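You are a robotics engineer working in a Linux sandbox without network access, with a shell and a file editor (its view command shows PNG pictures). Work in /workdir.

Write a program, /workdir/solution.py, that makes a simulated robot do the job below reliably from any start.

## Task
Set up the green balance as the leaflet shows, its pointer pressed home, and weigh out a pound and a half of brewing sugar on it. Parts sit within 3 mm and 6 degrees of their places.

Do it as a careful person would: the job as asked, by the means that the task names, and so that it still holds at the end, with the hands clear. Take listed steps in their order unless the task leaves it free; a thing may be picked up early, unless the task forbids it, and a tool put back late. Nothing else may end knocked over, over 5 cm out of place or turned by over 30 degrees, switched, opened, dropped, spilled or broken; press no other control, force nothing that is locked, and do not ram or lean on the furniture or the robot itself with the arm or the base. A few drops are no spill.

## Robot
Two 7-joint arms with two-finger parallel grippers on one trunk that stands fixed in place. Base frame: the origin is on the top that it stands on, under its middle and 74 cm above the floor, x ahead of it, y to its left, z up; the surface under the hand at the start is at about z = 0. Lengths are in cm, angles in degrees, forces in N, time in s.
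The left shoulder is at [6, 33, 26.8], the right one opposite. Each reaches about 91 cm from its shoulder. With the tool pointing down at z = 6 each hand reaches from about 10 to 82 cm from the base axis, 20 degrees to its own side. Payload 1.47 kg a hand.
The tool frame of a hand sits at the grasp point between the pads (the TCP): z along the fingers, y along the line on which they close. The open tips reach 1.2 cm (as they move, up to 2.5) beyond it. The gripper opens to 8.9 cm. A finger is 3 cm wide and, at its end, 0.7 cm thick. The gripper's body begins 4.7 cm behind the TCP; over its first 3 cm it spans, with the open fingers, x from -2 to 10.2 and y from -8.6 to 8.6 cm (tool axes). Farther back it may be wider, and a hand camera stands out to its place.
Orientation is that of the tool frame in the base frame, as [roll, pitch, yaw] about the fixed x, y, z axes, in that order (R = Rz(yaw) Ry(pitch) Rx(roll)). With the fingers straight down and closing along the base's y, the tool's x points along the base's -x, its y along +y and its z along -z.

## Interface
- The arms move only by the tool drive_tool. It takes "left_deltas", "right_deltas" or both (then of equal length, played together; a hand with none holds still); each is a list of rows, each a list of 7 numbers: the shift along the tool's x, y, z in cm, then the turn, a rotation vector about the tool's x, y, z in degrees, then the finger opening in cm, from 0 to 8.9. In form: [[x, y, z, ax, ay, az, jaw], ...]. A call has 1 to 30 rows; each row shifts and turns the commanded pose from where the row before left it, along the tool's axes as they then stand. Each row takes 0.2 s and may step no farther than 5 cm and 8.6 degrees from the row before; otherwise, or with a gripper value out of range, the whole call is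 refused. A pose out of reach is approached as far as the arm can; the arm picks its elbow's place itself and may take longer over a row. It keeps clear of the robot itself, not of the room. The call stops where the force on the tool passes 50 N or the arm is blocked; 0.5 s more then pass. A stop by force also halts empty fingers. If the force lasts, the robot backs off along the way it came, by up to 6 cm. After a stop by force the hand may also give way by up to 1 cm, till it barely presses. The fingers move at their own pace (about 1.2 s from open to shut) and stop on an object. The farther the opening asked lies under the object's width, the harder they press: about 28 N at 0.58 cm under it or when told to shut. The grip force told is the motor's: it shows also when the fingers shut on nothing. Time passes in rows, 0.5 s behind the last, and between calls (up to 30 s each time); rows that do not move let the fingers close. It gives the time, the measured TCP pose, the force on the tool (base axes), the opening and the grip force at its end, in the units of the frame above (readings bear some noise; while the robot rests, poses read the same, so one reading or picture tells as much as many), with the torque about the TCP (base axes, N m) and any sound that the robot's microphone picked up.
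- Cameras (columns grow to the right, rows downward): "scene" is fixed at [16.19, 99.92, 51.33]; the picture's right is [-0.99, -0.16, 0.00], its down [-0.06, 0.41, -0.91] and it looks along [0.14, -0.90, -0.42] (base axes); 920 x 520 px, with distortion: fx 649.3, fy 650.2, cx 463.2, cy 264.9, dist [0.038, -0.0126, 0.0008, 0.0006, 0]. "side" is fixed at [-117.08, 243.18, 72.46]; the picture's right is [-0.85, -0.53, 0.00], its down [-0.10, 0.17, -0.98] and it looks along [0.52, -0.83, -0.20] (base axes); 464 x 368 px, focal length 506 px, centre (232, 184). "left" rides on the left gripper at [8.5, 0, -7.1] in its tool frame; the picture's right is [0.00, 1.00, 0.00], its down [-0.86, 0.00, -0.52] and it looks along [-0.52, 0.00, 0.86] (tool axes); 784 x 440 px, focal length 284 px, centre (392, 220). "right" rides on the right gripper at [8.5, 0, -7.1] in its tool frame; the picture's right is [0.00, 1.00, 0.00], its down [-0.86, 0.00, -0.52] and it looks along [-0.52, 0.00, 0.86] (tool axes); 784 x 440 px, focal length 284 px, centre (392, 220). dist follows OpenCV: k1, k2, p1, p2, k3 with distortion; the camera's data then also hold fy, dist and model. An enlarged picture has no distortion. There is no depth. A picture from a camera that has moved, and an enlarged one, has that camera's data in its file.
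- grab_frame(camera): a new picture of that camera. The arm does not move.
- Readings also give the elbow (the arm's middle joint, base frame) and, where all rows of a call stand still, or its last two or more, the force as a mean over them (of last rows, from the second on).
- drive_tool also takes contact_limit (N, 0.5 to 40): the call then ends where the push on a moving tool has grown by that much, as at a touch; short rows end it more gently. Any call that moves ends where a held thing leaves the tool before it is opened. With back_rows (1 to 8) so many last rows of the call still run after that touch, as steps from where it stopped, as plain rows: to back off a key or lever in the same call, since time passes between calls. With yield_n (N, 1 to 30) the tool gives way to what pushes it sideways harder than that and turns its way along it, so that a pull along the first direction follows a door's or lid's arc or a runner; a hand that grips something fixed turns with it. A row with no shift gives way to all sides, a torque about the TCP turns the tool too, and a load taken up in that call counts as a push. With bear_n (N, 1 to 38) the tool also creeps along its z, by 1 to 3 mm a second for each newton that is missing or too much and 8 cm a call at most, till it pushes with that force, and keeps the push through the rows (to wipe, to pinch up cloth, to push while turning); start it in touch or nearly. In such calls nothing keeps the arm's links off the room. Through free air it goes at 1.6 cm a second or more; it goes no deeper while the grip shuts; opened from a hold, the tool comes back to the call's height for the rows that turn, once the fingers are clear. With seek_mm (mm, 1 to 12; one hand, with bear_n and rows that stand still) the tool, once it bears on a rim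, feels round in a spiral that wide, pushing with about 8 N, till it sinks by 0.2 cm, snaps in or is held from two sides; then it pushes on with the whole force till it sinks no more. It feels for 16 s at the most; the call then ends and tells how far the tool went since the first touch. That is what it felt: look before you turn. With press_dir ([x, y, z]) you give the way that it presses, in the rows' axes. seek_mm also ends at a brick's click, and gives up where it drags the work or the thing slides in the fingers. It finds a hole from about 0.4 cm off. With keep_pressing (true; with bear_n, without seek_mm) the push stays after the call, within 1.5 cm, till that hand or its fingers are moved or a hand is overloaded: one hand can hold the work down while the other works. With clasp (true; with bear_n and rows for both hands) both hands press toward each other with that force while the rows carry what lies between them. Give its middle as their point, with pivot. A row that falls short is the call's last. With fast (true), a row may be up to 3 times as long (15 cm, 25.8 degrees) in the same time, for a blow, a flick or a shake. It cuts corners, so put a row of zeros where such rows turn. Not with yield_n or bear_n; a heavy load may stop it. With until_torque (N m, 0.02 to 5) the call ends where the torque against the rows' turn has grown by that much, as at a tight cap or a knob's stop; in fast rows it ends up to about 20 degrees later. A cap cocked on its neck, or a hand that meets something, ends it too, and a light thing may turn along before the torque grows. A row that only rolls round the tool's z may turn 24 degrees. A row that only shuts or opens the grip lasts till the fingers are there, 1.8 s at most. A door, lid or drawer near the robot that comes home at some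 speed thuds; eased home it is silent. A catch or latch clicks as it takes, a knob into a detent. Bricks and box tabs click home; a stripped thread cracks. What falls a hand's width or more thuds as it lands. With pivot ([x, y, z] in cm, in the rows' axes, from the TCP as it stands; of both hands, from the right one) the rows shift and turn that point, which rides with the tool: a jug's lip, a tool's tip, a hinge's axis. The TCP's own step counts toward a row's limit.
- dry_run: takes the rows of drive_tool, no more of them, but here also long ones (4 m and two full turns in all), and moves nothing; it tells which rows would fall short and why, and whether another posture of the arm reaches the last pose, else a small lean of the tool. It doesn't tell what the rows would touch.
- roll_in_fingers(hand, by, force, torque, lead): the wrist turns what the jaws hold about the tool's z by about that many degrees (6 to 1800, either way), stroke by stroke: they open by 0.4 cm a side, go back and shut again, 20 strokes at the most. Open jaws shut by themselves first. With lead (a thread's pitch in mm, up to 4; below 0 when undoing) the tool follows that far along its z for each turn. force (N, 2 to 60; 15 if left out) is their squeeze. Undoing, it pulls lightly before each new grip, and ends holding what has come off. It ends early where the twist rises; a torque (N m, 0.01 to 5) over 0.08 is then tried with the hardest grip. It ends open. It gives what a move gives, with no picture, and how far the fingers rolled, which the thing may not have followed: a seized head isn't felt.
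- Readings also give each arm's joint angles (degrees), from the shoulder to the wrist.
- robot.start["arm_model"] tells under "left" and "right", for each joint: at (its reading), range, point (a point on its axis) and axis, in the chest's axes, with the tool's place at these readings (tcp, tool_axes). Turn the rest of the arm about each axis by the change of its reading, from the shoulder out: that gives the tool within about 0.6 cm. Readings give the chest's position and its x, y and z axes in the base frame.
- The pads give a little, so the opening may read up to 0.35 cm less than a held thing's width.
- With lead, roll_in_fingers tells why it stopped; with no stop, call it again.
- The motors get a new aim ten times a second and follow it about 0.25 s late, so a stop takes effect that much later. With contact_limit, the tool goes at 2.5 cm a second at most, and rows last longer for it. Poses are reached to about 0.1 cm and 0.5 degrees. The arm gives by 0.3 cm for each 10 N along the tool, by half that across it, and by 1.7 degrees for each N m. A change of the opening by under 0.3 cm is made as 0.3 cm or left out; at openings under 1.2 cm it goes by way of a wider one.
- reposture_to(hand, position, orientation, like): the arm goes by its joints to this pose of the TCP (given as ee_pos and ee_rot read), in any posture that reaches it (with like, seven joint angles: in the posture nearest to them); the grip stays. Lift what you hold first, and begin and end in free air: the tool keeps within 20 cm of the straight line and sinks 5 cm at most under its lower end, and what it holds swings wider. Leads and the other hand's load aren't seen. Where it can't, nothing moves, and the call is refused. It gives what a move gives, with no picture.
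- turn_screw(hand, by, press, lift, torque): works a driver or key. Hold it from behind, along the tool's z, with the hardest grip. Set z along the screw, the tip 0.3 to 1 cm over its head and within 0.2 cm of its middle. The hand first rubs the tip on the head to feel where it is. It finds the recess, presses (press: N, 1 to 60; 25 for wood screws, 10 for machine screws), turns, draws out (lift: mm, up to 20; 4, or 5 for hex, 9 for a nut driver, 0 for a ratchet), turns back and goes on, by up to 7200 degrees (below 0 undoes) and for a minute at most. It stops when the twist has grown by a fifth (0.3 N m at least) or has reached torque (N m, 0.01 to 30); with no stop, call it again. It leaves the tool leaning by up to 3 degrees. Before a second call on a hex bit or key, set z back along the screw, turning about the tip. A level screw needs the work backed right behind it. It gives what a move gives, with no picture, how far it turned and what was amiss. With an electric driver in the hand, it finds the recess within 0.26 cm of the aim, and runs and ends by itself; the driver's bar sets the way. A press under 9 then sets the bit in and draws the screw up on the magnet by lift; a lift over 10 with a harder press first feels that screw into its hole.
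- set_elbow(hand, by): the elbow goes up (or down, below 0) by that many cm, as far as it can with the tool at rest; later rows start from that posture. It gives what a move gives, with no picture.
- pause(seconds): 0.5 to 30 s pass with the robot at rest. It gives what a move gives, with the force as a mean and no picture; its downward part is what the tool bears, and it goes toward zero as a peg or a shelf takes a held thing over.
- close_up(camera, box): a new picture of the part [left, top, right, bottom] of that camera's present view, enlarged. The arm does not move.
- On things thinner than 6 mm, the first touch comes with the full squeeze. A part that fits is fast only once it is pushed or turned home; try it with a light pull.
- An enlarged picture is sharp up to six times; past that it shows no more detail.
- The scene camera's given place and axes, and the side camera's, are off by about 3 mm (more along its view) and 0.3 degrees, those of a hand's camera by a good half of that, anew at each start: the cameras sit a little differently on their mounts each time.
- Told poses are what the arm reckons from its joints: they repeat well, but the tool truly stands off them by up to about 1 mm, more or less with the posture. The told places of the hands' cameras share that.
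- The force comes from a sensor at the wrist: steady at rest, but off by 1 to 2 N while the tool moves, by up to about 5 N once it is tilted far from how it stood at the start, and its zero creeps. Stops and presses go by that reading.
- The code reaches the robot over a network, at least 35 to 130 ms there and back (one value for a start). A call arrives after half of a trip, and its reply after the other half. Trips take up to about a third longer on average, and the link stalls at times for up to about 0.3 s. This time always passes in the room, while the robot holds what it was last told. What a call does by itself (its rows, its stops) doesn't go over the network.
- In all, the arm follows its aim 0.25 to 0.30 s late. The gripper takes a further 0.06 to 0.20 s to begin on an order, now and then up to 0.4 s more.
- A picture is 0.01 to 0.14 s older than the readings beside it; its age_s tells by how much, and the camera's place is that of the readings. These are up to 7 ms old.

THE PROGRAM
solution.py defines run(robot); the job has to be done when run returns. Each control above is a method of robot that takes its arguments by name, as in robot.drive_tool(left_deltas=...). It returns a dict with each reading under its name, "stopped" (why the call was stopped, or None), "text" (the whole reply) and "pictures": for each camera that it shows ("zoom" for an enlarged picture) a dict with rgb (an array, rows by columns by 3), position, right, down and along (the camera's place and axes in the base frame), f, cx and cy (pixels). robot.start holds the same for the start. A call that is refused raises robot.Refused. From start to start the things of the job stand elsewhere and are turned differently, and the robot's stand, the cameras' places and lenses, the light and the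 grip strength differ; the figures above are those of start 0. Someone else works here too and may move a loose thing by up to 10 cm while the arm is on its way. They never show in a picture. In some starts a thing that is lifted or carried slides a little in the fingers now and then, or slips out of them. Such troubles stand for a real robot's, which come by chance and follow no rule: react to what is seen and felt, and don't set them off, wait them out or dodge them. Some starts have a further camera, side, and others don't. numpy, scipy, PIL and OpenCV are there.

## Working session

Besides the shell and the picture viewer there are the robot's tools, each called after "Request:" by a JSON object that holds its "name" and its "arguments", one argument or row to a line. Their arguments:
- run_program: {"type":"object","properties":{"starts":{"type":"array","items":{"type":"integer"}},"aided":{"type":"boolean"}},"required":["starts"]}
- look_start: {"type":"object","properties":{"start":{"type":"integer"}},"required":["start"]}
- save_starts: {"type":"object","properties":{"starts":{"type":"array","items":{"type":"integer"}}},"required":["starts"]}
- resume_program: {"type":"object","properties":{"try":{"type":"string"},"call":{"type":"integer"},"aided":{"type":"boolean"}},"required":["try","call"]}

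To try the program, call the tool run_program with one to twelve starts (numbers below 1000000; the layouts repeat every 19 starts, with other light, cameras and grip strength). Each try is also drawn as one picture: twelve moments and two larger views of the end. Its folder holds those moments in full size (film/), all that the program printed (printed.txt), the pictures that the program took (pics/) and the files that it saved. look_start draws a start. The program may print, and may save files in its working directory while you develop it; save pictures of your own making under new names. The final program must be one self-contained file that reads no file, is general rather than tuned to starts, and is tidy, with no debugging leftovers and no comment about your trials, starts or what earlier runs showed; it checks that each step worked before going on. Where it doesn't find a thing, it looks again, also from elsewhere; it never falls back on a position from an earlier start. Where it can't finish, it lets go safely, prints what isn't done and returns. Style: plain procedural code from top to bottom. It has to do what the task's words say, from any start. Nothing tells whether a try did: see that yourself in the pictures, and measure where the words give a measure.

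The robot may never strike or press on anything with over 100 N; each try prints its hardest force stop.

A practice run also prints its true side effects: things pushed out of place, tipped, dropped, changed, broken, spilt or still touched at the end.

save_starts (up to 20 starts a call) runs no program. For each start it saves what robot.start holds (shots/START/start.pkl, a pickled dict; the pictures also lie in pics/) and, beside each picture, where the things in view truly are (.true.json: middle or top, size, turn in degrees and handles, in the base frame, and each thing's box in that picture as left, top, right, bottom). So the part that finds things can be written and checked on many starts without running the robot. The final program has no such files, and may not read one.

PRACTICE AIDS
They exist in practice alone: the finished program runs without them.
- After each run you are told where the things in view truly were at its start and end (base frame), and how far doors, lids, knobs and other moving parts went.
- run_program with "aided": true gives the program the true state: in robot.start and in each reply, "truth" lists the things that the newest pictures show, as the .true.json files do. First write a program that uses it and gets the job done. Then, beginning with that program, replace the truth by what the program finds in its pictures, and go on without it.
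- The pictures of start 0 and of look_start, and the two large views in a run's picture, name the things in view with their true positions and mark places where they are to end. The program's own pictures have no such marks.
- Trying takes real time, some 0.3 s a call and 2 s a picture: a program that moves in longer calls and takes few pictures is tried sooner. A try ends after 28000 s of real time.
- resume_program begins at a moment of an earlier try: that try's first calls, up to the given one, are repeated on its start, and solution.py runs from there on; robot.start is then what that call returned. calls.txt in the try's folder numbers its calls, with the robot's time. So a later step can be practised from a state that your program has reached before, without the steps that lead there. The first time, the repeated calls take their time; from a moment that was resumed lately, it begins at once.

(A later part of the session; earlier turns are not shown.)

```bash
cd /workdir; cat src/c_vision.py src/d_search.py
```

```text
# ---------------------------------------------------------------------------------------------
# Pictures
# ---------------------------------------------------------------------------------------------

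def ramp(values, start, end):
    return np.clip((values - start) / (end - start), 0, 1)


def colour_maps(rgb):
    """For each colour of the kit, how much every pixel of a white-balanced picture has it."""
    red, green, blue = np.log(rgb + 8).transpose(2, 0, 1)
    warm, yellow, light = red - green, green - blue, rgb.max(axis=2)
    light = light / np.percentile(rgb[::4, ::4, 1], 65)
    golden = ramp(0.12 + 0.25 * yellow - warm, -0.03, 0.03)
    wooden = cv2.dilate(ramp(warm + yellow, 0.24, 0.3), np.ones((4, 4)))
    paper = cv2.morphologyEx(light, cv2.MORPH_CLOSE, np.ones((11, 11)))
    return {"print": ramp(light / (paper + 0.01), 0.9, 0.75),
            "green": ramp(-warm, 0.03, 0.12) * ramp(yellow, -0.06, 0) * ramp(yellow, 0.45, 0.3),
            "red": ramp(warm - 1.5 * np.abs(yellow), 0.1, 0.4),
            "blue": ramp(-yellow, 0.1, 0.25),
            "brass": ramp(yellow - np.maximum(warm, 0), 0.24, 0.45) * golden,
            "orange": ramp(warm, 0.24, 0.36) * ramp(yellow - 0.7 * warm, -0.05, 0.05) * (1 - golden),
            "cream": ramp(warm + yellow, 0.05, 0.11) * ramp(warm, -0.04, 0) * (1 - 0.72 * wooden)
            * ramp(light, 0.5, 0.7),
            "dark": ramp(light, 0.95, 0.3) * ramp(np.hypot(warm, yellow), 0.4, 0.12)}


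def balanced(raw, white):
    """The picture without its colour cast. Where red is burnt out, it is taken to lie above green
    as it does in wood and paper."""
    rgb = (raw / white).astype(np.float32)
    red, green, blue = rgb.transpose(2, 0, 1)
    warmth = np.minimum(green / (blue + 1), 1.3) ** 0.5
    rgb[..., 0] = np.maximum(red, (raw[..., 0] > 250) * warmth * green)
    return cv2.GaussianBlur(rgb, (0, 0), 0.7)


def view_of(picture, white, mount):
    """A picture with its colours mapped and its camera's pose corrected by the mount's error."""
    told = frame(picture["position"], np.c_[picture["right"], picture["down"], picture["along"]])
    rgb = balanced(picture["rgb"], white)
    return SimpleNamespace(told=told, pose=told @ mount, focal=picture["f"], rgb=rgb,
                           centre=np.array([picture["cx"], picture["cy"]]) - 0.5,
                           maps=colour_maps(rgb), hands=[])


def pixels(view, points):
    local = (points - view.pose[:3, 3]) @ view.pose[:3, :3]
    return view.centre + view.focal * local[..., :2] / np.maximum(local[..., 2:], 0.01)


def in_frame(view, points):
    where = pixels(view, points)
    return ((where > 2) & (where < PICTURE - 3)).all(axis=-1)


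def sampled(view, image, points):
    """The image's values where the points show."""
    where = pixels(view, points).reshape(-1, 2).astype(np.float32)
    rows = np.resize(where, (len(where) // 4096 + 1, min(len(where) + 1, 4096), 2))
    values = cv2.remap(image, rows, None, cv2.INTER_LINEAR).reshape(-1, *image.shape[2:])
    return values[:len(where)].reshape(*points.shape[:-1], *image.shape[2:])


def visible(view, points, blockers):
    return in_frame(view, points) & ~hidden(view.pose[:3, 3], points,
                                            joined(blockers + view.hands))


def probes(view, shape, blockers, scale):
    """Short lines across the shape's visible edges, and how strongly an edge shows along each."""
    rays = shape.points - view.pose[:3, 3]
    facing = np.einsum("nfk,nk->nf", shape.faces, rays) < 0
    outline = facing[:, 0] != facing[:, 1]
    crease = facing.all(axis=1) & (shape.faces.prod(axis=1).sum(axis=1) < 0.5) & (scale < 0.1)
    chosen = np.flatnonzero((outline | crease) & (shape.colours != ""))
    points, rays = shape.points[chosen], rays[chosen]
    across = np.cross(shape.tangents[chosen], unit(rays))
    normals = unit(across) * np.sign((across * shape.faces[chosen].sum(axis=1)).sum(axis=1))[:, None]
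    pixel = max(np.mean(rays @ view.pose[:3, 2]), 1) / view.focal
    scale = max(scale, 0.8 * pixel)
    clear = ~hidden(view.pose[:3, 3], points, shape)
    for side in (-1, 1):
        clear &= visible(view, points + (side * normals - 2 * unit(rays)) * (0.12 + scale / 2),
                         blockers)
    chosen, points, normals = chosen[clear], points[clear], normals[clear]
    offsets = np.linspace(-3, 3, 31) * scale
    step = max(0.2 * scale, 1.2 * pixel)
    lines = points[:, None] + normals[:, None] * offsets[:, None]
    reach = normals[:, None] * step
    contrast = length(sampled(view, view.rgb, lines + reach)
                      - sampled(view, view.rgb, lines - reach), axis=-1)
    gate = np.zeros_like(contrast)
    for colour in set(shape.colours[chosen]):
        own = shape.colours[chosen] == colour
        inside, outside = (sampled(view, view.maps[colour], lines[own] + side * 1.7 * reach[own])
                           for side in (-1, 1))
        gate[own] = np.maximum(ramp(inside - outside, 0.03, 0.35) * outline[chosen[own], None],
                               0.25 * inside * (scale < 0.1))
    gate *= in_frame(view, lines + 2 * reach) & in_frame(view, lines - 2 * reach)
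    peaks = contrast == ndimage.maximum_filter1d(contrast, 3, mode="constant", cval=np.inf)
    strengths = peaks * gate * contrast ** 2 / (contrast ** 2 + 12 ** 2)
    return SimpleNamespace(points=points, normals=normals, offsets=offsets, scale=scale,
                           strengths=strengths, outline=outline[chosen],
                           lengths=length(across[clear], axis=1), noise=np.hypot(0.04, scale / 2))


def fit(shape, pose, views, blockers, spread, start=0.4, axes=np.eye(3), camera_spread=(0,) * 6):
    """Fits the shape's edges to the views and gives its pose and the share of its outline found.

    The spreads tell how far the pose (along and about the axes) and the views' camera may be off;
    the camera's correction is made in the views themselves.
    """
    spreads = np.r_[spread, camera_spread] * np.tile(np.repeat([1, np.pi / 180], 3), 2)
    total = np.zeros(12)
    scales = [scale for scale in (0.8, 0.6, 0.4, 0.3, 0.2, 0.12, 0.07, 0.05) if scale <= start]
    for scale in scales:
        body = placed(shape, pose)
        pivot = body.points.mean(axis=0)
        lines = [probes(view, body, blockers, scale) for view in views]
        slopes = [np.c_[line.normals @ axes, np.cross(line.points - pivot, line.normals) @ axes,
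                        -line.normals @ view.pose[:3, :3],
                        np.cross(view.pose[:3, 3] - line.points, line.normals) @ view.pose[:3, :3]]
                  * spreads for view, line in zip(views, lines)]
        step = np.zeros(12)
        for _ in range(5):
            matrix, vector, found, expected = np.eye(12), -total, 0.0, 1.0
            for line, slope in zip(lines, slopes):
                misses = (line.offsets - (slope @ step)[:, None]) / line.scale
                pulls = line.strengths * np.exp(-misses ** 2 / 2) + 1e-9
                targets = pulls @ line.offsets / pulls.sum(axis=1)
                sure = pulls.max(axis=1)
                weights = sure * line.lengths / line.noise ** 2
                matrix += slope.T @ (slope * weights[:, None])
                vector = vector + slope.T @ (weights * targets)
                near = line.strengths * np.exp(-(misses * line.scale / (0.1 + line.scale / 2)) ** 2)
                found += near.max(axis=1) @ (line.lengths * line.outline)
                expected += line.lengths @ line.outline
            step = np.linalg.solve(matrix, vector)
        total += step
        step = step * spreads
        pose = shifted(turned(pose, np.degrees(axes @ step[3:6]), pivot), axes @ step[:3])
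        for view in views:
            view.pose = view.pose @ frame(step[6:9], turn(np.degrees(step[9:])))
    return pose, found / max(expected, 0.75 * min(len(views), 3) * np.ptp(shape.points, axis=0).sum())


def best_fit(shape, pose, views, blockers, spread, axes=np.eye(3)):
    """The fit next to the expected pose, unless one farther off is clearly better."""
    near, far = (fit(shape, pose, views, blockers, spread, start, axes) for start in (0.2, 0.8))
    return far if far[1] > near[1] + 0.03 else near


# ---------------------------------------------------------------------------------------------
# Finding things in pictures
# ---------------------------------------------------------------------------------------------

FOUND, LIKELY, SURE = 0.3, 0.5, 0.75


def among(thing, things):
    return any(thing is other for other in things)


def bodies(state, *but):
    """The balance and the things whose places are known, as they stand."""
    return [placed(balance_shape(state.tilt), state.balance)] + [
        placed(thing.kind.shape, thing.pose) for thing in state.things
        if thing.pose is not None and not among(thing, but)]


def tilt_with(state, *more):
    """Which way the seated parts, and these as well, tip the beam."""
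    loads = [thing.seat.pounds * thing.seat.place[1] for thing in state.things
             if thing.seated or among(thing, more)]
    return int(np.sign(round(sum(loads), 3)))


def seat_rise(part, tilt):
    return -tilt * part.seat.place[1] * np.sin(np.radians(BEAM_SWING)) * Z


def seat_pose(state, part):
    return state.balance @ frame(part.seat.place + seat_rise(part, state.tilt))


def tip_beam(state, tilt):
    """Notes the beam's tilt; the seated parts go with it."""
    for part in state.things:
        if part.seated:
            part.pose = shifted(part.pose, seat_rise(part, tilt - state.tilt))
    state.tilt = tilt


def ground(state, points):
    """The height of the board or the table under the points."""
    local = carried(inverse(state.balance), points) * [1, 1, 0]
    return BOARD_TOP * (distances(local, BOARD) < 0)


def rolled_up(sort, pose):
    """A round part's pose, turned about its axis so that its y lies level."""
    return pose @ frame(axes=turn(bearing(pose[2]) * Z)) if sort.turns is ROUND else pose


def laid_flat(state, sort, pose):
    """The nearest pose in which the part lies flat on the board or the table."""
    pose, middle = rolled_up(sort, pose), carried(pose, sort.middle)
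    up = max([*sort.rests, *-np.array(sort.rests)], key=lambda up: pose[2, :3] @ up)
    level = turned(pose, swing(pose[:3, :3] @ up, Z), middle)
    drop = carried(level, sort.shape.points)[:, 2].min() - ground(state, middle[None])[0]
    return shifted(level, -drop * Z)


def footing(state, thing, pose):
    """How well the thing could stay in the pose: 1 where it is held up on all sides, less where it
    would tip, and 0 in mid-air or inside another thing."""
    body, middle = placed(thing.kind.shape, pose), carried(pose, thing.kind.middle)
    others = joined(bodies(state, thing) + [placed(joined([BOARD, LEAFLET]), state.balance)])
    points = np.vstack([body.points, (body.points + middle) / 2])
    own = np.minimum(distances(points, others), points[:, 2])
    gaps = np.r_[own, distances(others.points, body)]
    if gaps.min() > 0.6 or (own < -0.6).mean() > 0.02:
        return 0.0
    contacts = np.vstack([points, others.points])[gaps < gaps.min() + 0.4] - middle
    overhang = (contacts @ np.transpose(spokes(30, 360))).min(axis=0).max()
    return 1 - 0.3 * ramp(overhang, 0, 1)


def refined(state, thing, pose, views):
    """Fits the thing to the views, once freely and once lying flat, which is the likelier."""
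    sort, blockers = thing.kind, bodies(state, thing)
    free, support = best_fit(sort.shape, pose, views, blockers, (1, 1, 0.6, 10, 10, 20))
    flat, backing = fit(sort.shape, laid_flat(state, sort, free), views, blockers, (1, 1, 0, 0, 0, 20))
    return [SimpleNamespace(pose=pose, flat=pose is flat,
                            score=(share > FOUND) * share * odds * footing(state, thing, pose))
            for pose, share, odds in ((rolled_up(sort, free), support, 1), (flat, backing, 1.35))]


def coloured_points(state, thing, views):
    """Points in free space that have the thing's colour in most views that show them."""
    grid = np.mgrid[-28:41:0.7, -62:52:0.7, 0.4:18:0.7].reshape(3, -1).T
    points = carried(state.balance, grid)
    maps = [cv2.dilate(view.maps[thing.kind.colour], np.ones((3, 3))) for view in views]
    votes = np.array([sampled(view, own, points) > 0.42 for view, own in zip(views, maps)])
    framed = np.array([in_frame(view, points) for view in views])
    chosen = np.flatnonzero(votes.sum(axis=0) >= np.maximum(2, 0.4 * framed.sum(axis=0)))
    known = bodies(state, thing) + [placed(BOARD, state.balance), state.room]
    kept = []
    for batch in np.array_split(chosen, len(chosen) // 3000 + 1):
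        batch = batch[distances(points[batch], joined(known)) > 0.1]
        seen = np.array([visible(view, points[batch], known) for view in views])
        if thing.kind.colour == "cream":
            for view, row in zip(views, seen):
                eye = view.pose[:3, 3]
                behind = eye + (points[batch] - eye) * eye[2] / (eye[2] - points[batch, 2:])
                row &= ~hidden(eye, behind, state.room)
        count = (seen & votes[:, batch]).sum(axis=0)
        kept.append(points[batch[count >= np.maximum(2, 0.7 * seen.sum(axis=0))]])
    return np.vstack(kept)


def unexplained(state, thing, view):
    """The map of the thing's colour, less where known things of that colour show."""
    grid = np.mgrid[1.5:PICTURE[1]:4, 1.5:PICTURE[0]:4][::-1].transpose(1, 2, 0)
    rays = np.dstack([(grid - view.centre) / view.focal, np.ones(grid.shape[:2])]).reshape(-1, 3)
    far, known = carried(view.pose, 80 * rays), np.zeros(len(rays), np.float32)
    for body in bodies(state, thing):
        if thing.kind.colour in body.colours:
            known += hidden(view.pose[:3, 3], far, body)
    known = cv2.resize(known.reshape(grid.shape[:2]), tuple(PICTURE))
    return view.maps[thing.kind.colour] * (known == 0)


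def cover(sort, views, maps, middles, axes, margin):
    """For many poses at once: how much more of the part's colour shows inside its outline than
    at a margin outside."""
    picks = np.linspace(0, len(sort.shape.points) - 1, 90).astype(int)
    edge, faces = sort.shape.points[picks] - sort.middle, sort.shape.faces[picks]
    inner = edge * np.resize([0.9, 0.8, 0.5], (90, 1))
    outer = edge + np.resize([margin, margin / 2], (90, 1)) * unit(faces.sum(axis=1))
    inner, outer = (middles[:, None] + points @ axes.transpose(0, 2, 1) for points in (inner, outer))
    gains, counts, totals = 0.0, 0, 0
    for view, own in zip(views, maps):
        eyes = np.einsum("nk,nkj->nj", view.pose[:3, 3] - middles, axes)
        facing = [eyes @ faces[:, side].T > (faces[:, side] * edge).sum(axis=1) for side in (0, 1)]
        outline = facing[0] != facing[1]
        framed = outline & in_frame(view, outer)
        inside = sampled(view, (own + view.maps[sort.colour]) / 2, inner)
        gains = gains + ((inside - sampled(view, own, outer)) * framed).sum(axis=1)
        counts, totals = counts + framed.sum(axis=1), totals + outline.sum(axis=1)
    return gains / np.maximum(counts, 2.5 * totals / len(views) + 1)


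def guesses(state, thing, points, views, maps, up, grounded):
    """Likely poses among the points, best first: with `up` upward, or anyhow if that is None, and
    if `grounded` only those at rest on the board or the table."""
    sort, known, random, count = thing.kind, joined(bodies(state, thing)), state.random, 2000
    cells = np.unique(points // 5, axis=0, return_inverse=True)[1].ravel()
    odds = 1 / np.bincount(cells)[cells] ** 0.7
    middles = points[random.choice(len(points), count, p=odds / odds.sum())]
    if up is None:
        axes, free = Rotation.random(count, random).as_matrix(), np.ones(3)
    else:
        axes, free = turn(np.outer(random.uniform(0, 360, count), Z)) @ turn(swing(up, Z)), Z
    for wobble, modes in ((1.0, 24), (1.2, 16), (1.0, 12), (0.7, 9), (0.5, 8), (0.35, 7), (0.2, 7)):
        middles = middles + random.normal(0, 0.6 * wobble, middles.shape)
        axes = turn(random.normal(0, 14 * wobble, middles.shape) * free) @ axes
        if grounded:
            middles[:, 2] = ground(state, middles) + sort.size @ up / 2
        scores = cover(sort, views, maps, middles, axes, 0.5 + wobble)
        scores -= distances(middles, known) < 0.2 * sort.size.min()
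        left, groups = np.argsort(-scores), []
        while len(left) and len(groups) < modes:
            near = length(middles[left] - middles[left[0]], axis=1) < 4
            groups.append(np.resize(left[near][:8], 120))
            left = left[~near]
        best = [(scores[group[0]], frame(middles[group[0]], axes[group[0]]) @ frame(-sort.middle))
                for group in groups]
        middles, axes = middles[np.concatenate(groups)], axes[np.concatenate(groups)]
    return [pose for score, pose in best if score > max(0.15, 0.45 * best[0][0])]


def right_way_up(state, thing, pose, views):
    """Of the poses with the same outline, the one whose print agrees with the views."""
    options = [pose] + [pose @ turned(frame(), flip, thing.kind.middle) for flip in thing.kind.flips]
    errors = np.zeros(len(options))
    for (index, option), area, view in itertools.product(enumerate(options), thing.kind.patches, views):
        points = carried(option, area.points)
        facing = unit(view.pose[:3, 3] - points[0]) @ option[:3, :3] @ area.normal
        seen = visible(view, points, bodies(state, thing)) if facing > 0.55 else np.zeros(1)
        if seen.mean() > 0.6:
            share = sampled(view, view.maps[area.colour], points[seen]).mean()
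            errors[index] += (share - area.share) ** 2 * facing * view.focal
    return options[np.argmin(errors - [0.01 * option[2, 2] for option in options])]


def search(state, thing, views, hints=()):
    """Looks for the thing at the hinted poses and, unless it is surely there, all over the views;
    gives the best fit, whose pose is None if there is none."""
    def best_of(fits, poses):
        return max(fits + [result for pose in poses for result in refined(state, thing, pose, views)],
                   key=lambda result: result.score)

    best = best_of([SimpleNamespace(pose=None, flat=True, score=0.0)], hints)
    if best.score < SURE:
        points = coloured_points(state, thing, views)
        maps = [unexplained(state, thing, view) for view in views]
        for stance in ((Z, True), (X, True), (Z, False), (X, False), (None, False), (None, False)):
            if len(points) and best.score < SURE:
                best = best_of([best], guesses(state, thing, points, views, maps, *stance))
    if not best.flat:
        middle = carried(best.pose, thing.kind.middle)
        best = best_of([best], [turned(best.pose, 12 * axis, middle) for axis in spokes(60, 360)])
    if best.pose is not None:
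        best.pose = right_way_up(state, thing, best.pose, views)
    return best
```

```bash
cd /workdir; cat src/e_motion.py src/f_look.py
```

```text
# ---------------------------------------------------------------------------------------------
# Moving the hands
# ---------------------------------------------------------------------------------------------

LOW_FLOOR, HIGH_FLOOR = 3.5, 14.5
JOINT_STEPS = np.array([4, 5, 6, 6, 10, 8, 14])
ROBOT = joined([solid("", ring(8, 0, 12) + foot, ring(8, 60, 12) + foot, spacing=2)
                for foot in ([0, 0, 0], [6, 33, 0], [6, -33, 0])])


def tool(state, hand):
    """The measured pose of the hand."""
    axes = Rotation.from_euler("xyz", state.reading[hand + "_ee_rot"], degrees=True).as_matrix()
    return frame(state.reading[hand + "_ee_pos"] + state.skew[hand], axes)


def hand_body(state, hand):
    opening = np.clip(round(state.reading[hand + "_width"], 1), 0, OPEN)
    return placed(hand_shape(opening), tool(state, hand))


def wrist(hand, poses):
    """Where the wrist lies from the shoulder, for one pose of the hand or many."""
    return poses[..., :3, 3] - 25 * poses[..., :3, 2] - SHOULDERS[hand]


def twist_of(hand, poses):
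    """How far the wrist is turned from the middle of its range."""
    yaw = np.arctan2(-poses[..., 1, 0] - poses[..., 0, 1], poses[..., 1, 1] - poses[..., 0, 0])
    azimuth = bearing(poses[..., :3, 3] - SHOULDERS[hand])
    return wrap(np.degrees(yaw) - azimuth - 175 * SIDES[hand])


def line(start, end, step=3.0, sweep=7.0):
    distance, angle = apart(start, end)
    count = int(np.ceil(max(distance / step, angle / sweep) - 1e-6))
    vector = turn_of(start[:3, :3].T @ end[:3, :3])
    return [frame(start[:3, 3] + share * (end - start)[:3, 3], start[:3, :3] @ turn(share * vector))
            for share in np.linspace(0, 1, count + 1)[1:]]


def gap(body, obstacles):
    """The least distance between the body and the obstacles, as far as it is under 1.5 cm."""
    least = 1.5
    low, high = body.points.min(axis=0) - least, body.points.max(axis=0) + least
    middle, half = (low + high) / 2, (high - low) / 2
    for other in obstacles:
        beyond = other.planes @ [*middle, 1] - np.abs(other.planes[:, :3]) @ half
        if least > -0.3 and per_solid(np.maximum, beyond, other).min() < 0:
            near = other.points[(np.abs(other.points - middle) < half).all(axis=1)]
            least = min(least, distances(body.points, other).min(),
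                        distances(near, body).min(initial=least))
    return least


def fixtures(state, hand):
    """What the hand has to keep off besides the things: the room, the robot and its idle hand."""
    return [state.room, ROBOT, placed(hand_shape(OPEN), lookout(state, OTHER[hand]))]


def rows_through(poses, opening):
    steps = [inverse(before) @ after for before, after in zip(poses, poses[1:])]
    return [np.r_[step[:3, 3], turn_of(step[:3, :3]), opening].tolist() for step in steps]


def play(state, hand, poses, **options):
    rows = rows_through(poses, state.opening[hand])
    state.reading = state.robot.drive_tool(**{hand + "_deltas": rows}, **options)


def drive(state, hand, path, **guard):
    """Moves the hand through the poses; gives why it didn't get to the last one, or None."""
    for first in range(0, len(path), 26):
        now, ahead = tool(state, hand), path[first:first + 26]
        play(state, hand, [now, *line(now, ahead[0], 4.9, 8.5), *ahead[1:], ahead[-1], ahead[-1]],
             **guard)
        distance, angle = apart(ahead[-1], tool(state, hand))
        if state.reading["stopped"] or distance > 0.8 or angle > 3:
            return state.reading["stopped"] or "the hand fell short"
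    return None


def move(state, hand, pose, step=0.5, touch=6):
    """Moves the hand straight to the pose, but no farther than to a touch."""
    return drive(state, hand, line(tool(state, hand), pose, step, 4), contact_limit=touch)


def rise(state, hand, height):
    return move(state, hand, shifted(tool(state, hand), height * Z), touch=15)


def set_jaws(state, hand, opening):
    state.opening[hand] = float(np.clip(opening, 0, OPEN))
    play(state, hand, [frame()] * 4)


def arm_at(state, hand, angles):
    """The pose of the hand at these joint angles, and the place and the axis of each joint."""
    model = state.robot.start["arm_model"][hand]
    link, places, axes = frame(state.robot.start["chest position"] + state.skew[hand]), [], []
    turns = turn((angles - model["at"])[:, None] * model["axis"])
    for rotation, point, axis in zip(turns, model["point"], model["axis"]):
        places.append(carried(link, point))
        axes.append(link[:3, :3] @ axis)
        link = link @ frame(point - rotation @ point, rotation)
    return SimpleNamespace(hand=link @ frame(model["tcp"], np.transpose(model["tool_axes"])),
                           places=np.array(places), axes=np.array(axes))


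def posture(state, hand, pose, like=None):
    """Joint angles that bring the hand to the pose, or near it, with the elbow no farther out
    than the shoulder: those next to `like`, or else those that twist the arm least."""
    side, stiffness = SIDES[hand], np.full(7, 0.025)
    low, high = np.transpose(state.robot.start["arm_model"][hand]["range"]) + [[5], [-5]]
    if like is None:
        like = np.r_[-side * bearing(wrist(hand, pose)), 0, 0, 130, 0, 50,
                     side * twist_of(hand, pose)]
        stiffness *= [0.1, 0.1, 1, 0.1, 0.7, 0.1, 0.1]
    angles = like
    for _ in range(40):
        arm = arm_at(state, hand, angles)
        shift, spin = (pose - arm.hand)[:3, 3], turn_of(pose[:3, :3] @ arm.hand[:3, :3].T)
        speeds = np.radians(np.cross(arm.axes, arm.hand[:3, 3] - arm.places)).T
        flare = max(0, side * (arm.places[3] - SHOULDERS[hand])[1] - 1)
        flaring = side * np.radians(np.cross(arm.axes, arm.places[3] - arm.places))[:3, 1]
        excess = angles - np.clip(angles, low, high)
        step = np.linalg.lstsq(
            np.vstack([2 * speeds, 0.4 * arm.axes.T, np.r_[flaring * (flare > 0), np.zeros(4)],
                       np.diag(excess != 0), np.diag(stiffness), 0.03 * np.eye(7)]),
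            np.r_[2 * shift, 0.4 * spin, -flare, -excess, stiffness * (like - angles), np.zeros(7)],
            rcond=None)[0]
        angles = angles + step / max(1, length(step) / 25)
        if length(step) < 0.2:
            break
    return np.clip(angles, low, high)


def glide(state, hand, path, stride=8):
    """Takes the arm through a path of joint angles in free air, leaving out those that lie on the
    straight way between others; gives why it didn't get to the end, or None."""
    path = np.array([state.reading[hand + "_joint angles"], *path])
    while len(path) > 1:
        for count in range(min(stride, len(path) - 1), 0, -1):
            changes = (path[:count + 1] - path[0]) / JOINT_STEPS
            along = unit(changes[-1])
            if length(changes - np.outer(changes @ along, along), axis=1).max() < 0.35:
                break
        path = path[count:]
        pose = arm_at(state, hand, path[0]).hand
        try:
            state.reading = state.robot.reposture_to(
                hand=hand, position=(pose[:3, 3] - state.skew[hand]).tolist(), like=path[0].tolist(),
                orientation=Rotation.from_matrix(pose[:3, :3]).as_euler("xyz", True).tolist())
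            stopped = state.reading["stopped"]
        except state.robot.Refused:
            stopped = move(state, hand, pose, touch=10)
        if stopped:
            return stopped
    return None


def at_height(pose, height):
    return shifted(pose, (height - pose[2, 3]) * Z)


def clear_height(state, moving, pose, floor):
    """How low the pose may come down from above with the moving shape well clear of the things."""
    obstacles = bodies(state) + [placed(LEAFLET, state.balance)]
    lowest = floor + pose[2, 3] - carried(pose, moving.points)[:, 2].min()
    for height in lowest + np.arange(24, -1, -1.5):
        if gap(placed(moving, at_height(pose, height)), obstacles) < 1.4:
            return height + 1.5
    return lowest


def transit(state, hand, moving, end, low):
    """Joint angles that take the moving shape from above the hand's place to above the end. They
    change evenly, but for what it takes to keep off the walls and above the things."""
    first, last = np.array(state.reading[hand + "_joint angles"]), posture(state, hand, end)
    even = np.linspace(first, last, int(length((last - first) / JOINT_STEPS)) + 2)
    poses = [tool(state, hand), *(arm_at(state, hand, angles).hand for angles in even[1:-1]), end]
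    for pose, _ in itertools.product(poses[1:-1], range(6)):
        if gap(placed(moving, at_height(pose, 25)), fixtures(state, hand)) < 1.3:
            pose[:2, 3] += 2 * unit((state.balance - pose)[:2, 3])
    needs = [clear_height(state, moving, pose, LOW_FLOOR if low else HIGH_FLOOR) for pose in poses]
    needs[0], needs[-1] = max(needs[0], poses[0][2, 3]), max(needs[-1], end[2, 3])
    path = []
    for index, (pose, angles) in enumerate(zip(poses, even)):
        top = min(max(needs[:index + 2]), max(needs[max(index - 1, 0):])) if low else max(needs)
        climb = np.linspace(needs[index], top, int(np.ceil((top - needs[index]) / 4)) + 1)
        for height in climb[1:] if index == 0 else climb[::-1] if pose is end else [top]:
            path.append(posture(state, hand, at_height(pose, height), angles))
    return needs[0], path


def lift_to(state, hand, height):
    """Takes the hand straight up; by its joints if the arm is folded, or its elbow swings out."""
    start, angles = tool(state, hand), [np.array(state.reading[hand + "_joint angles"])]
    path = line(start, at_height(start, height), 2)
    if angles[0][3] < 158:
        return drive(state, hand, path)
    for pose in path:
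        angles.append(posture(state, hand, pose, angles[-1]))
    return glide(state, hand, angles[1:], 1)


def travel(state, hand, end, opening=OPEN, load=None):
    """Takes the hand up, over everything and gently down to the end. A load is carried no higher
    than it must be, as long as the places of all other things are known."""
    low = load and sum(thing.pose is None for thing in state.things) == 1
    height, path = transit(state, hand, load or hand_shape(opening), end, low)
    stopped = lift_to(state, hand, height)
    if not load and opening != state.opening[hand]:
        set_jaws(state, hand, opening)
    stopped = stopped or glide(state, hand, path, 4 if load else 8)
    return stopped or (move(state, hand, end) if apart(tool(state, hand), end)[0] > 0.9 else None)


def camera_at(eye, axes):
    """The hand's pose with these axes that has its camera at the eye."""
    return frame(eye - axes @ CAMERA[:3, 3], axes)


def eye_pose(hand, eye):
    """The hand's pose that has its camera look down and a little ahead from the eye, or from as
    near to it as the arm reaches."""
    out = (eye - SHOULDERS[hand]) * [1, 1, 0]
    yaw = SIDES[hand] * max(0, SIDES[hand] * bearing(out) + 32)
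    return camera_at(eye - unit(out) * max(0, length(out) + eye[2] / 2 - 70),
                     turn(yaw * Z) @ turn(20 * Y) @ DOWN)


def lookout(state, hand):
    """Where the idle hand waits, with the balance in its camera's view."""
    side = SIDES[hand]
    return camera_at(carried(state.balance, [9, 34 * side, 36]),
                     turn(-30 * side * X) @ turn(180 * Z) @ turn(10 * Y) @ DOWN)


def stand_aside(state, hand):
    if apart(tool(state, hand), lookout(state, hand))[0] > 1:
        travel(state, hand, lookout(state, hand))


# ---------------------------------------------------------------------------------------------
# Looking around
# ---------------------------------------------------------------------------------------------

def picture(state, hand, target=None, span=None):
    """A view from the hand's camera: all of it, or enlarged to `span` cm high around the target."""
    if target is None:
        taken = state.robot.grab_frame(camera=hand)["pictures"][hand]
    else:
        local = carried(inverse(tool(state, hand) @ CAMERA), target)
        depth = max(local[2], 1)
        half = PICTURE / 2 * np.clip(span * FOCAL / depth / PICTURE[1], 1 / 6, 1)
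        centre = np.clip(PICTURE / 2 + FOCAL * local[:2] / depth, half, PICTURE - half)
        part = np.r_[centre - half, centre + half].astype(int).tolist()
        taken = state.robot.close_up(camera=hand, box=part)["pictures"]["zoom"]
    view = view_of(taken, state.white[hand], state.mount[hand])
    view.pose = shifted(view.pose, state.skew[hand])
    view.hands = [hand_body(state, side) for side in SIDES]
    return view


def view_from(state, hand, spot, target=None, span=None):
    """Takes the camera to a spot in the balance's frame and gives its view from there."""
    stand_aside(state, OTHER[hand])
    travel(state, hand, eye_pose(hand, carried(state.balance, spot)))
    return picture(state, hand, target, span)


def register(state, view, blockers):
    """Corrects the view's pose by what it shows of the balance."""
    fit(balance_shape(state.tilt), state.balance, [view], blockers, (0,) * 6, 0.2,
        camera_spread=(0.04, 0.04, 0.04, 0.05, 0.05, 0.05))


def green_base(views):
    """The rough pose of the balance: where the views best show a green oblong like its base."""
    grid = np.mgrid[5:75:0.5, -55:55:0.5, 2.7:3][:, :, :, 0].transpose(1, 2, 0)
    around = np.mgrid[-18:18.1:0.5, -18:18.1:0.5].transpose(1, 2, 0)
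    green = np.mean([sampled(view, view.maps["green"], grid) for view in views], axis=0)
    options = []
    for yaw in range(-40, 41, 4):
        local = np.abs(around @ turn(yaw * Z)[:2, :2])
        template = 2.0 * (local < [5, 13.5]).all(axis=2) - (local < [7, 15.5]).all(axis=2)
        match = cv2.filter2D(green, -1, template, borderType=cv2.BORDER_CONSTANT)
        options.append((match.max(), yaw, *grid.reshape(-1, 3)[match.argmax(), :2]))
    _, yaw, x, y = max(options)
    return frame([x, y, 0], turn(yaw * Z))


def find_balance(state):
    """Finds the balance from one height after another, and takes the cameras' white from the
    grey board around it."""
    for ahead, height in ((36, 48), (30, 42), (44, 54), (28, 56)):
        for hand, side in SIDES.items():
            angles = posture(state, hand, eye_pose(hand, np.r_[ahead, 24 * side, height]))
            glide(state, hand, np.linspace(state.reading[hand + "_joint angles"], angles, 6), 2)
            state.white[hand] = np.array([1.06, 1.0, 0.94])
        views = [picture(state, hand) for hand in SIDES]
        board = carried(green_base(views), corners(range(-10, 21), range(-38, 39), [BOARD_TOP]))
        for hand, view in zip(SIDES, views):
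            greys = np.vstack([sampled(view, view.rgb, board)[in_frame(view, board)], 0 * X]) + 1
            state.white[hand] *= np.median(greys / greys[:, 1:2], axis=0)
        views = [picture(state, hand) for hand in SIDES]
        rough = green_base(views)
        fits = [fit(balance_shape(0), rough @ frame(along * Y), [view], [], (2, 2, 0, 0, 0, 5), 0.8)
                for view in views for along in (-2, 0, 2)]
        state.balance, support = max(fits, key=lambda result: result[1])
        if support > FOUND:
            state.room = placed(LEAFLET, state.balance)
            return True
    return False


def calibrate(state, hand):
    """Learns how the hand's camera sits and how the hand stands off, by viewing the balance with
    the wrist turned either way; gives views of the hand's half of the bench."""
    side = SIDES[hand]
    stand_aside(state, OTHER[hand])
    close = []
    for yaw, spot in ((180, (4, 3 * side, 28)), (180, (4, -6 * side, 40)), (10, (-4, 0, 28))):
        axes = turn(yaw * side * Z) @ turn(10 * Y) @ DOWN
        travel(state, hand, camera_at(carried(state.balance, spot), axes))
        close.append(picture(state, hand, carried(state.balance, 5 * Z), 19))
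    wide = overview(state, hand)
    pose, _ = fit(balance_shape(0), state.balance, close + wide, [], (1, 1, 0, 0, 0, 0.3), 0.6,
                  camera_spread=(0.2, 0.2, 0.3, 0.2, 0.2, 0.2))
    state.mount[hand] = inverse(wide[0].told) @ wide[0].pose
    state.skew[hand] = state.balance[:3, 3] - pose[:3, 3]
    state.balance = frame(state.balance[:3, 3], pose[:3, :3])
    for view in wide:
        view.pose = shifted(view.pose, state.skew[hand])
    return wide


def overview(state, hand, again=False):
    spots = ((-3, 2), (15, 20), (2, 32)) if again else ((12, 5), (-2, 18), (11, 35))
    return [view_from(state, hand, (x, y * SIDES[hand], 46)) for x, y in spots]


def find_walls(state, views):
    """Adds a wall to the room on each side where the wood of the bench ends at a pale surface."""
    solids = [LEAFLET]
    for out, across, start in ((X, Y, 24), (Y, X, 42), (-Y, X, 42)):
        reaches = np.arange(start, start + 45, 0.5)
        along = np.r_[-50:-30, 30:45] if out is X else np.arange(-15, 15)
        points = carried(state.balance, reaches[:, None, None] * out + along[:, None] * across)
        seen = np.array([visible(view, points.reshape(-1, 3), [state.room]) for view in views])
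        pale = np.array([sampled(view, view.maps["cream"], points) for view in views])
        seen = seen.reshape(pale.shape)
        shares = (pale * seen).sum(axis=(0, 2)) / (seen.sum(axis=(0, 2)) + 1)
        wall = np.convolve(shares > 0.5, np.ones(8), "valid") == 8
        if wall.any():
            near = reaches[wall.argmax()] - 1.5
            solids.append(placed(box("", [near, near + 20], [-90, 90], [-5, 90], 30),
                                 frame(axes=turn(bearing(out) * Z))))
    state.room = placed(joined(solids), state.balance)


def note(thing, pose):
    thing.pose = pose
    if pose is not None:
        thing.last_seen = carried(pose, thing.kind.middle)


def find_missing(state, views):
    """Looks for every thing whose place isn't known, the large ones first."""
    for thing in sorted(state.things, key=lambda thing: -thing.kind.size.prod()):
        if thing.pose is None:
            note(thing, search(state, thing, views).pose)


def nearer_hand(state, point):
    return "left" if carried(inverse(state.balance), point)[1] > -1 else "right"


def views_around(state, point, span, spin=0):
    """Three views of the point from above and around it, enlarged to the span."""
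    hand = nearer_hand(state, point)
    side = SIDES[hand]
    x, y, z = carried(inverse(state.balance), point)
    middle = np.r_[np.clip(x - 2, -2, 9), side * np.clip(side * y, 0, 33), max(40, 31 + 1.2 * z)]
    return [view_from(state, hand, middle + turn((spin + angle) * Z) @ X * [11, 13 * side, 0],
                      point, span) for angle in (120, 240, 0)]


def look_closely(state, thing, spin):
    """Measures the thing's pose from enlarged views that have it in their middle; gives the fit."""
    for _ in range(2):
        aim = thing.last_seen
        views = views_around(state, aim, thing.kind.size.max() + 8, spin)
        best = search(state, thing, views, [thing.pose])
        note(thing, best.pose)
        if length(thing.last_seen - aim) < 3:
            break
    return best


def locate(state, thing):
    """Finds the thing: where it was, then around there, then all over the bench. A doubtful find
    is taken only if no better one turns up."""
    finds, spot = [], thing.last_seen
    for attempt in range(5):
        if attempt:
            thing.pose = None
            find_missing(state, views_around(state, spot, 40, 20 * attempt)
                         if attempt % 2 and spot is not None else
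                         [view for hand in SIDES for view in overview(state, hand, attempt < 3)])
        if thing.pose is not None:
            finds.append(look_closely(state, thing, 30 * attempt))
            if finds[-1].score > LIKELY:
                break
    note(thing, max(finds, key=lambda find: find.score).pose if finds else None)
    return thing.pose is not None


def has_moved(state, thing, view):
    """Whether the view shows that the thing is no longer where it was."""
    others = bodies(state, thing)
    if visible(view, carried(thing.pose, thing.kind.shape.points), others).mean() < 0.7:
        return False
    return fit(thing.kind.shape, thing.pose, [view], others, (0.1, 0.1, 0, 0, 0, 2), 0.2)[1] < 0.2


def check_neighbours(state, thing):
    """Finds again those of the other loose things that have been moved."""
    view = picture(state, nearer_hand(state, thing.last_seen))
    for other in state.things:
        if other is not thing and other.pose is not None and not other.seated:
            if has_moved(state, other, view):
                locate(state, other)
```

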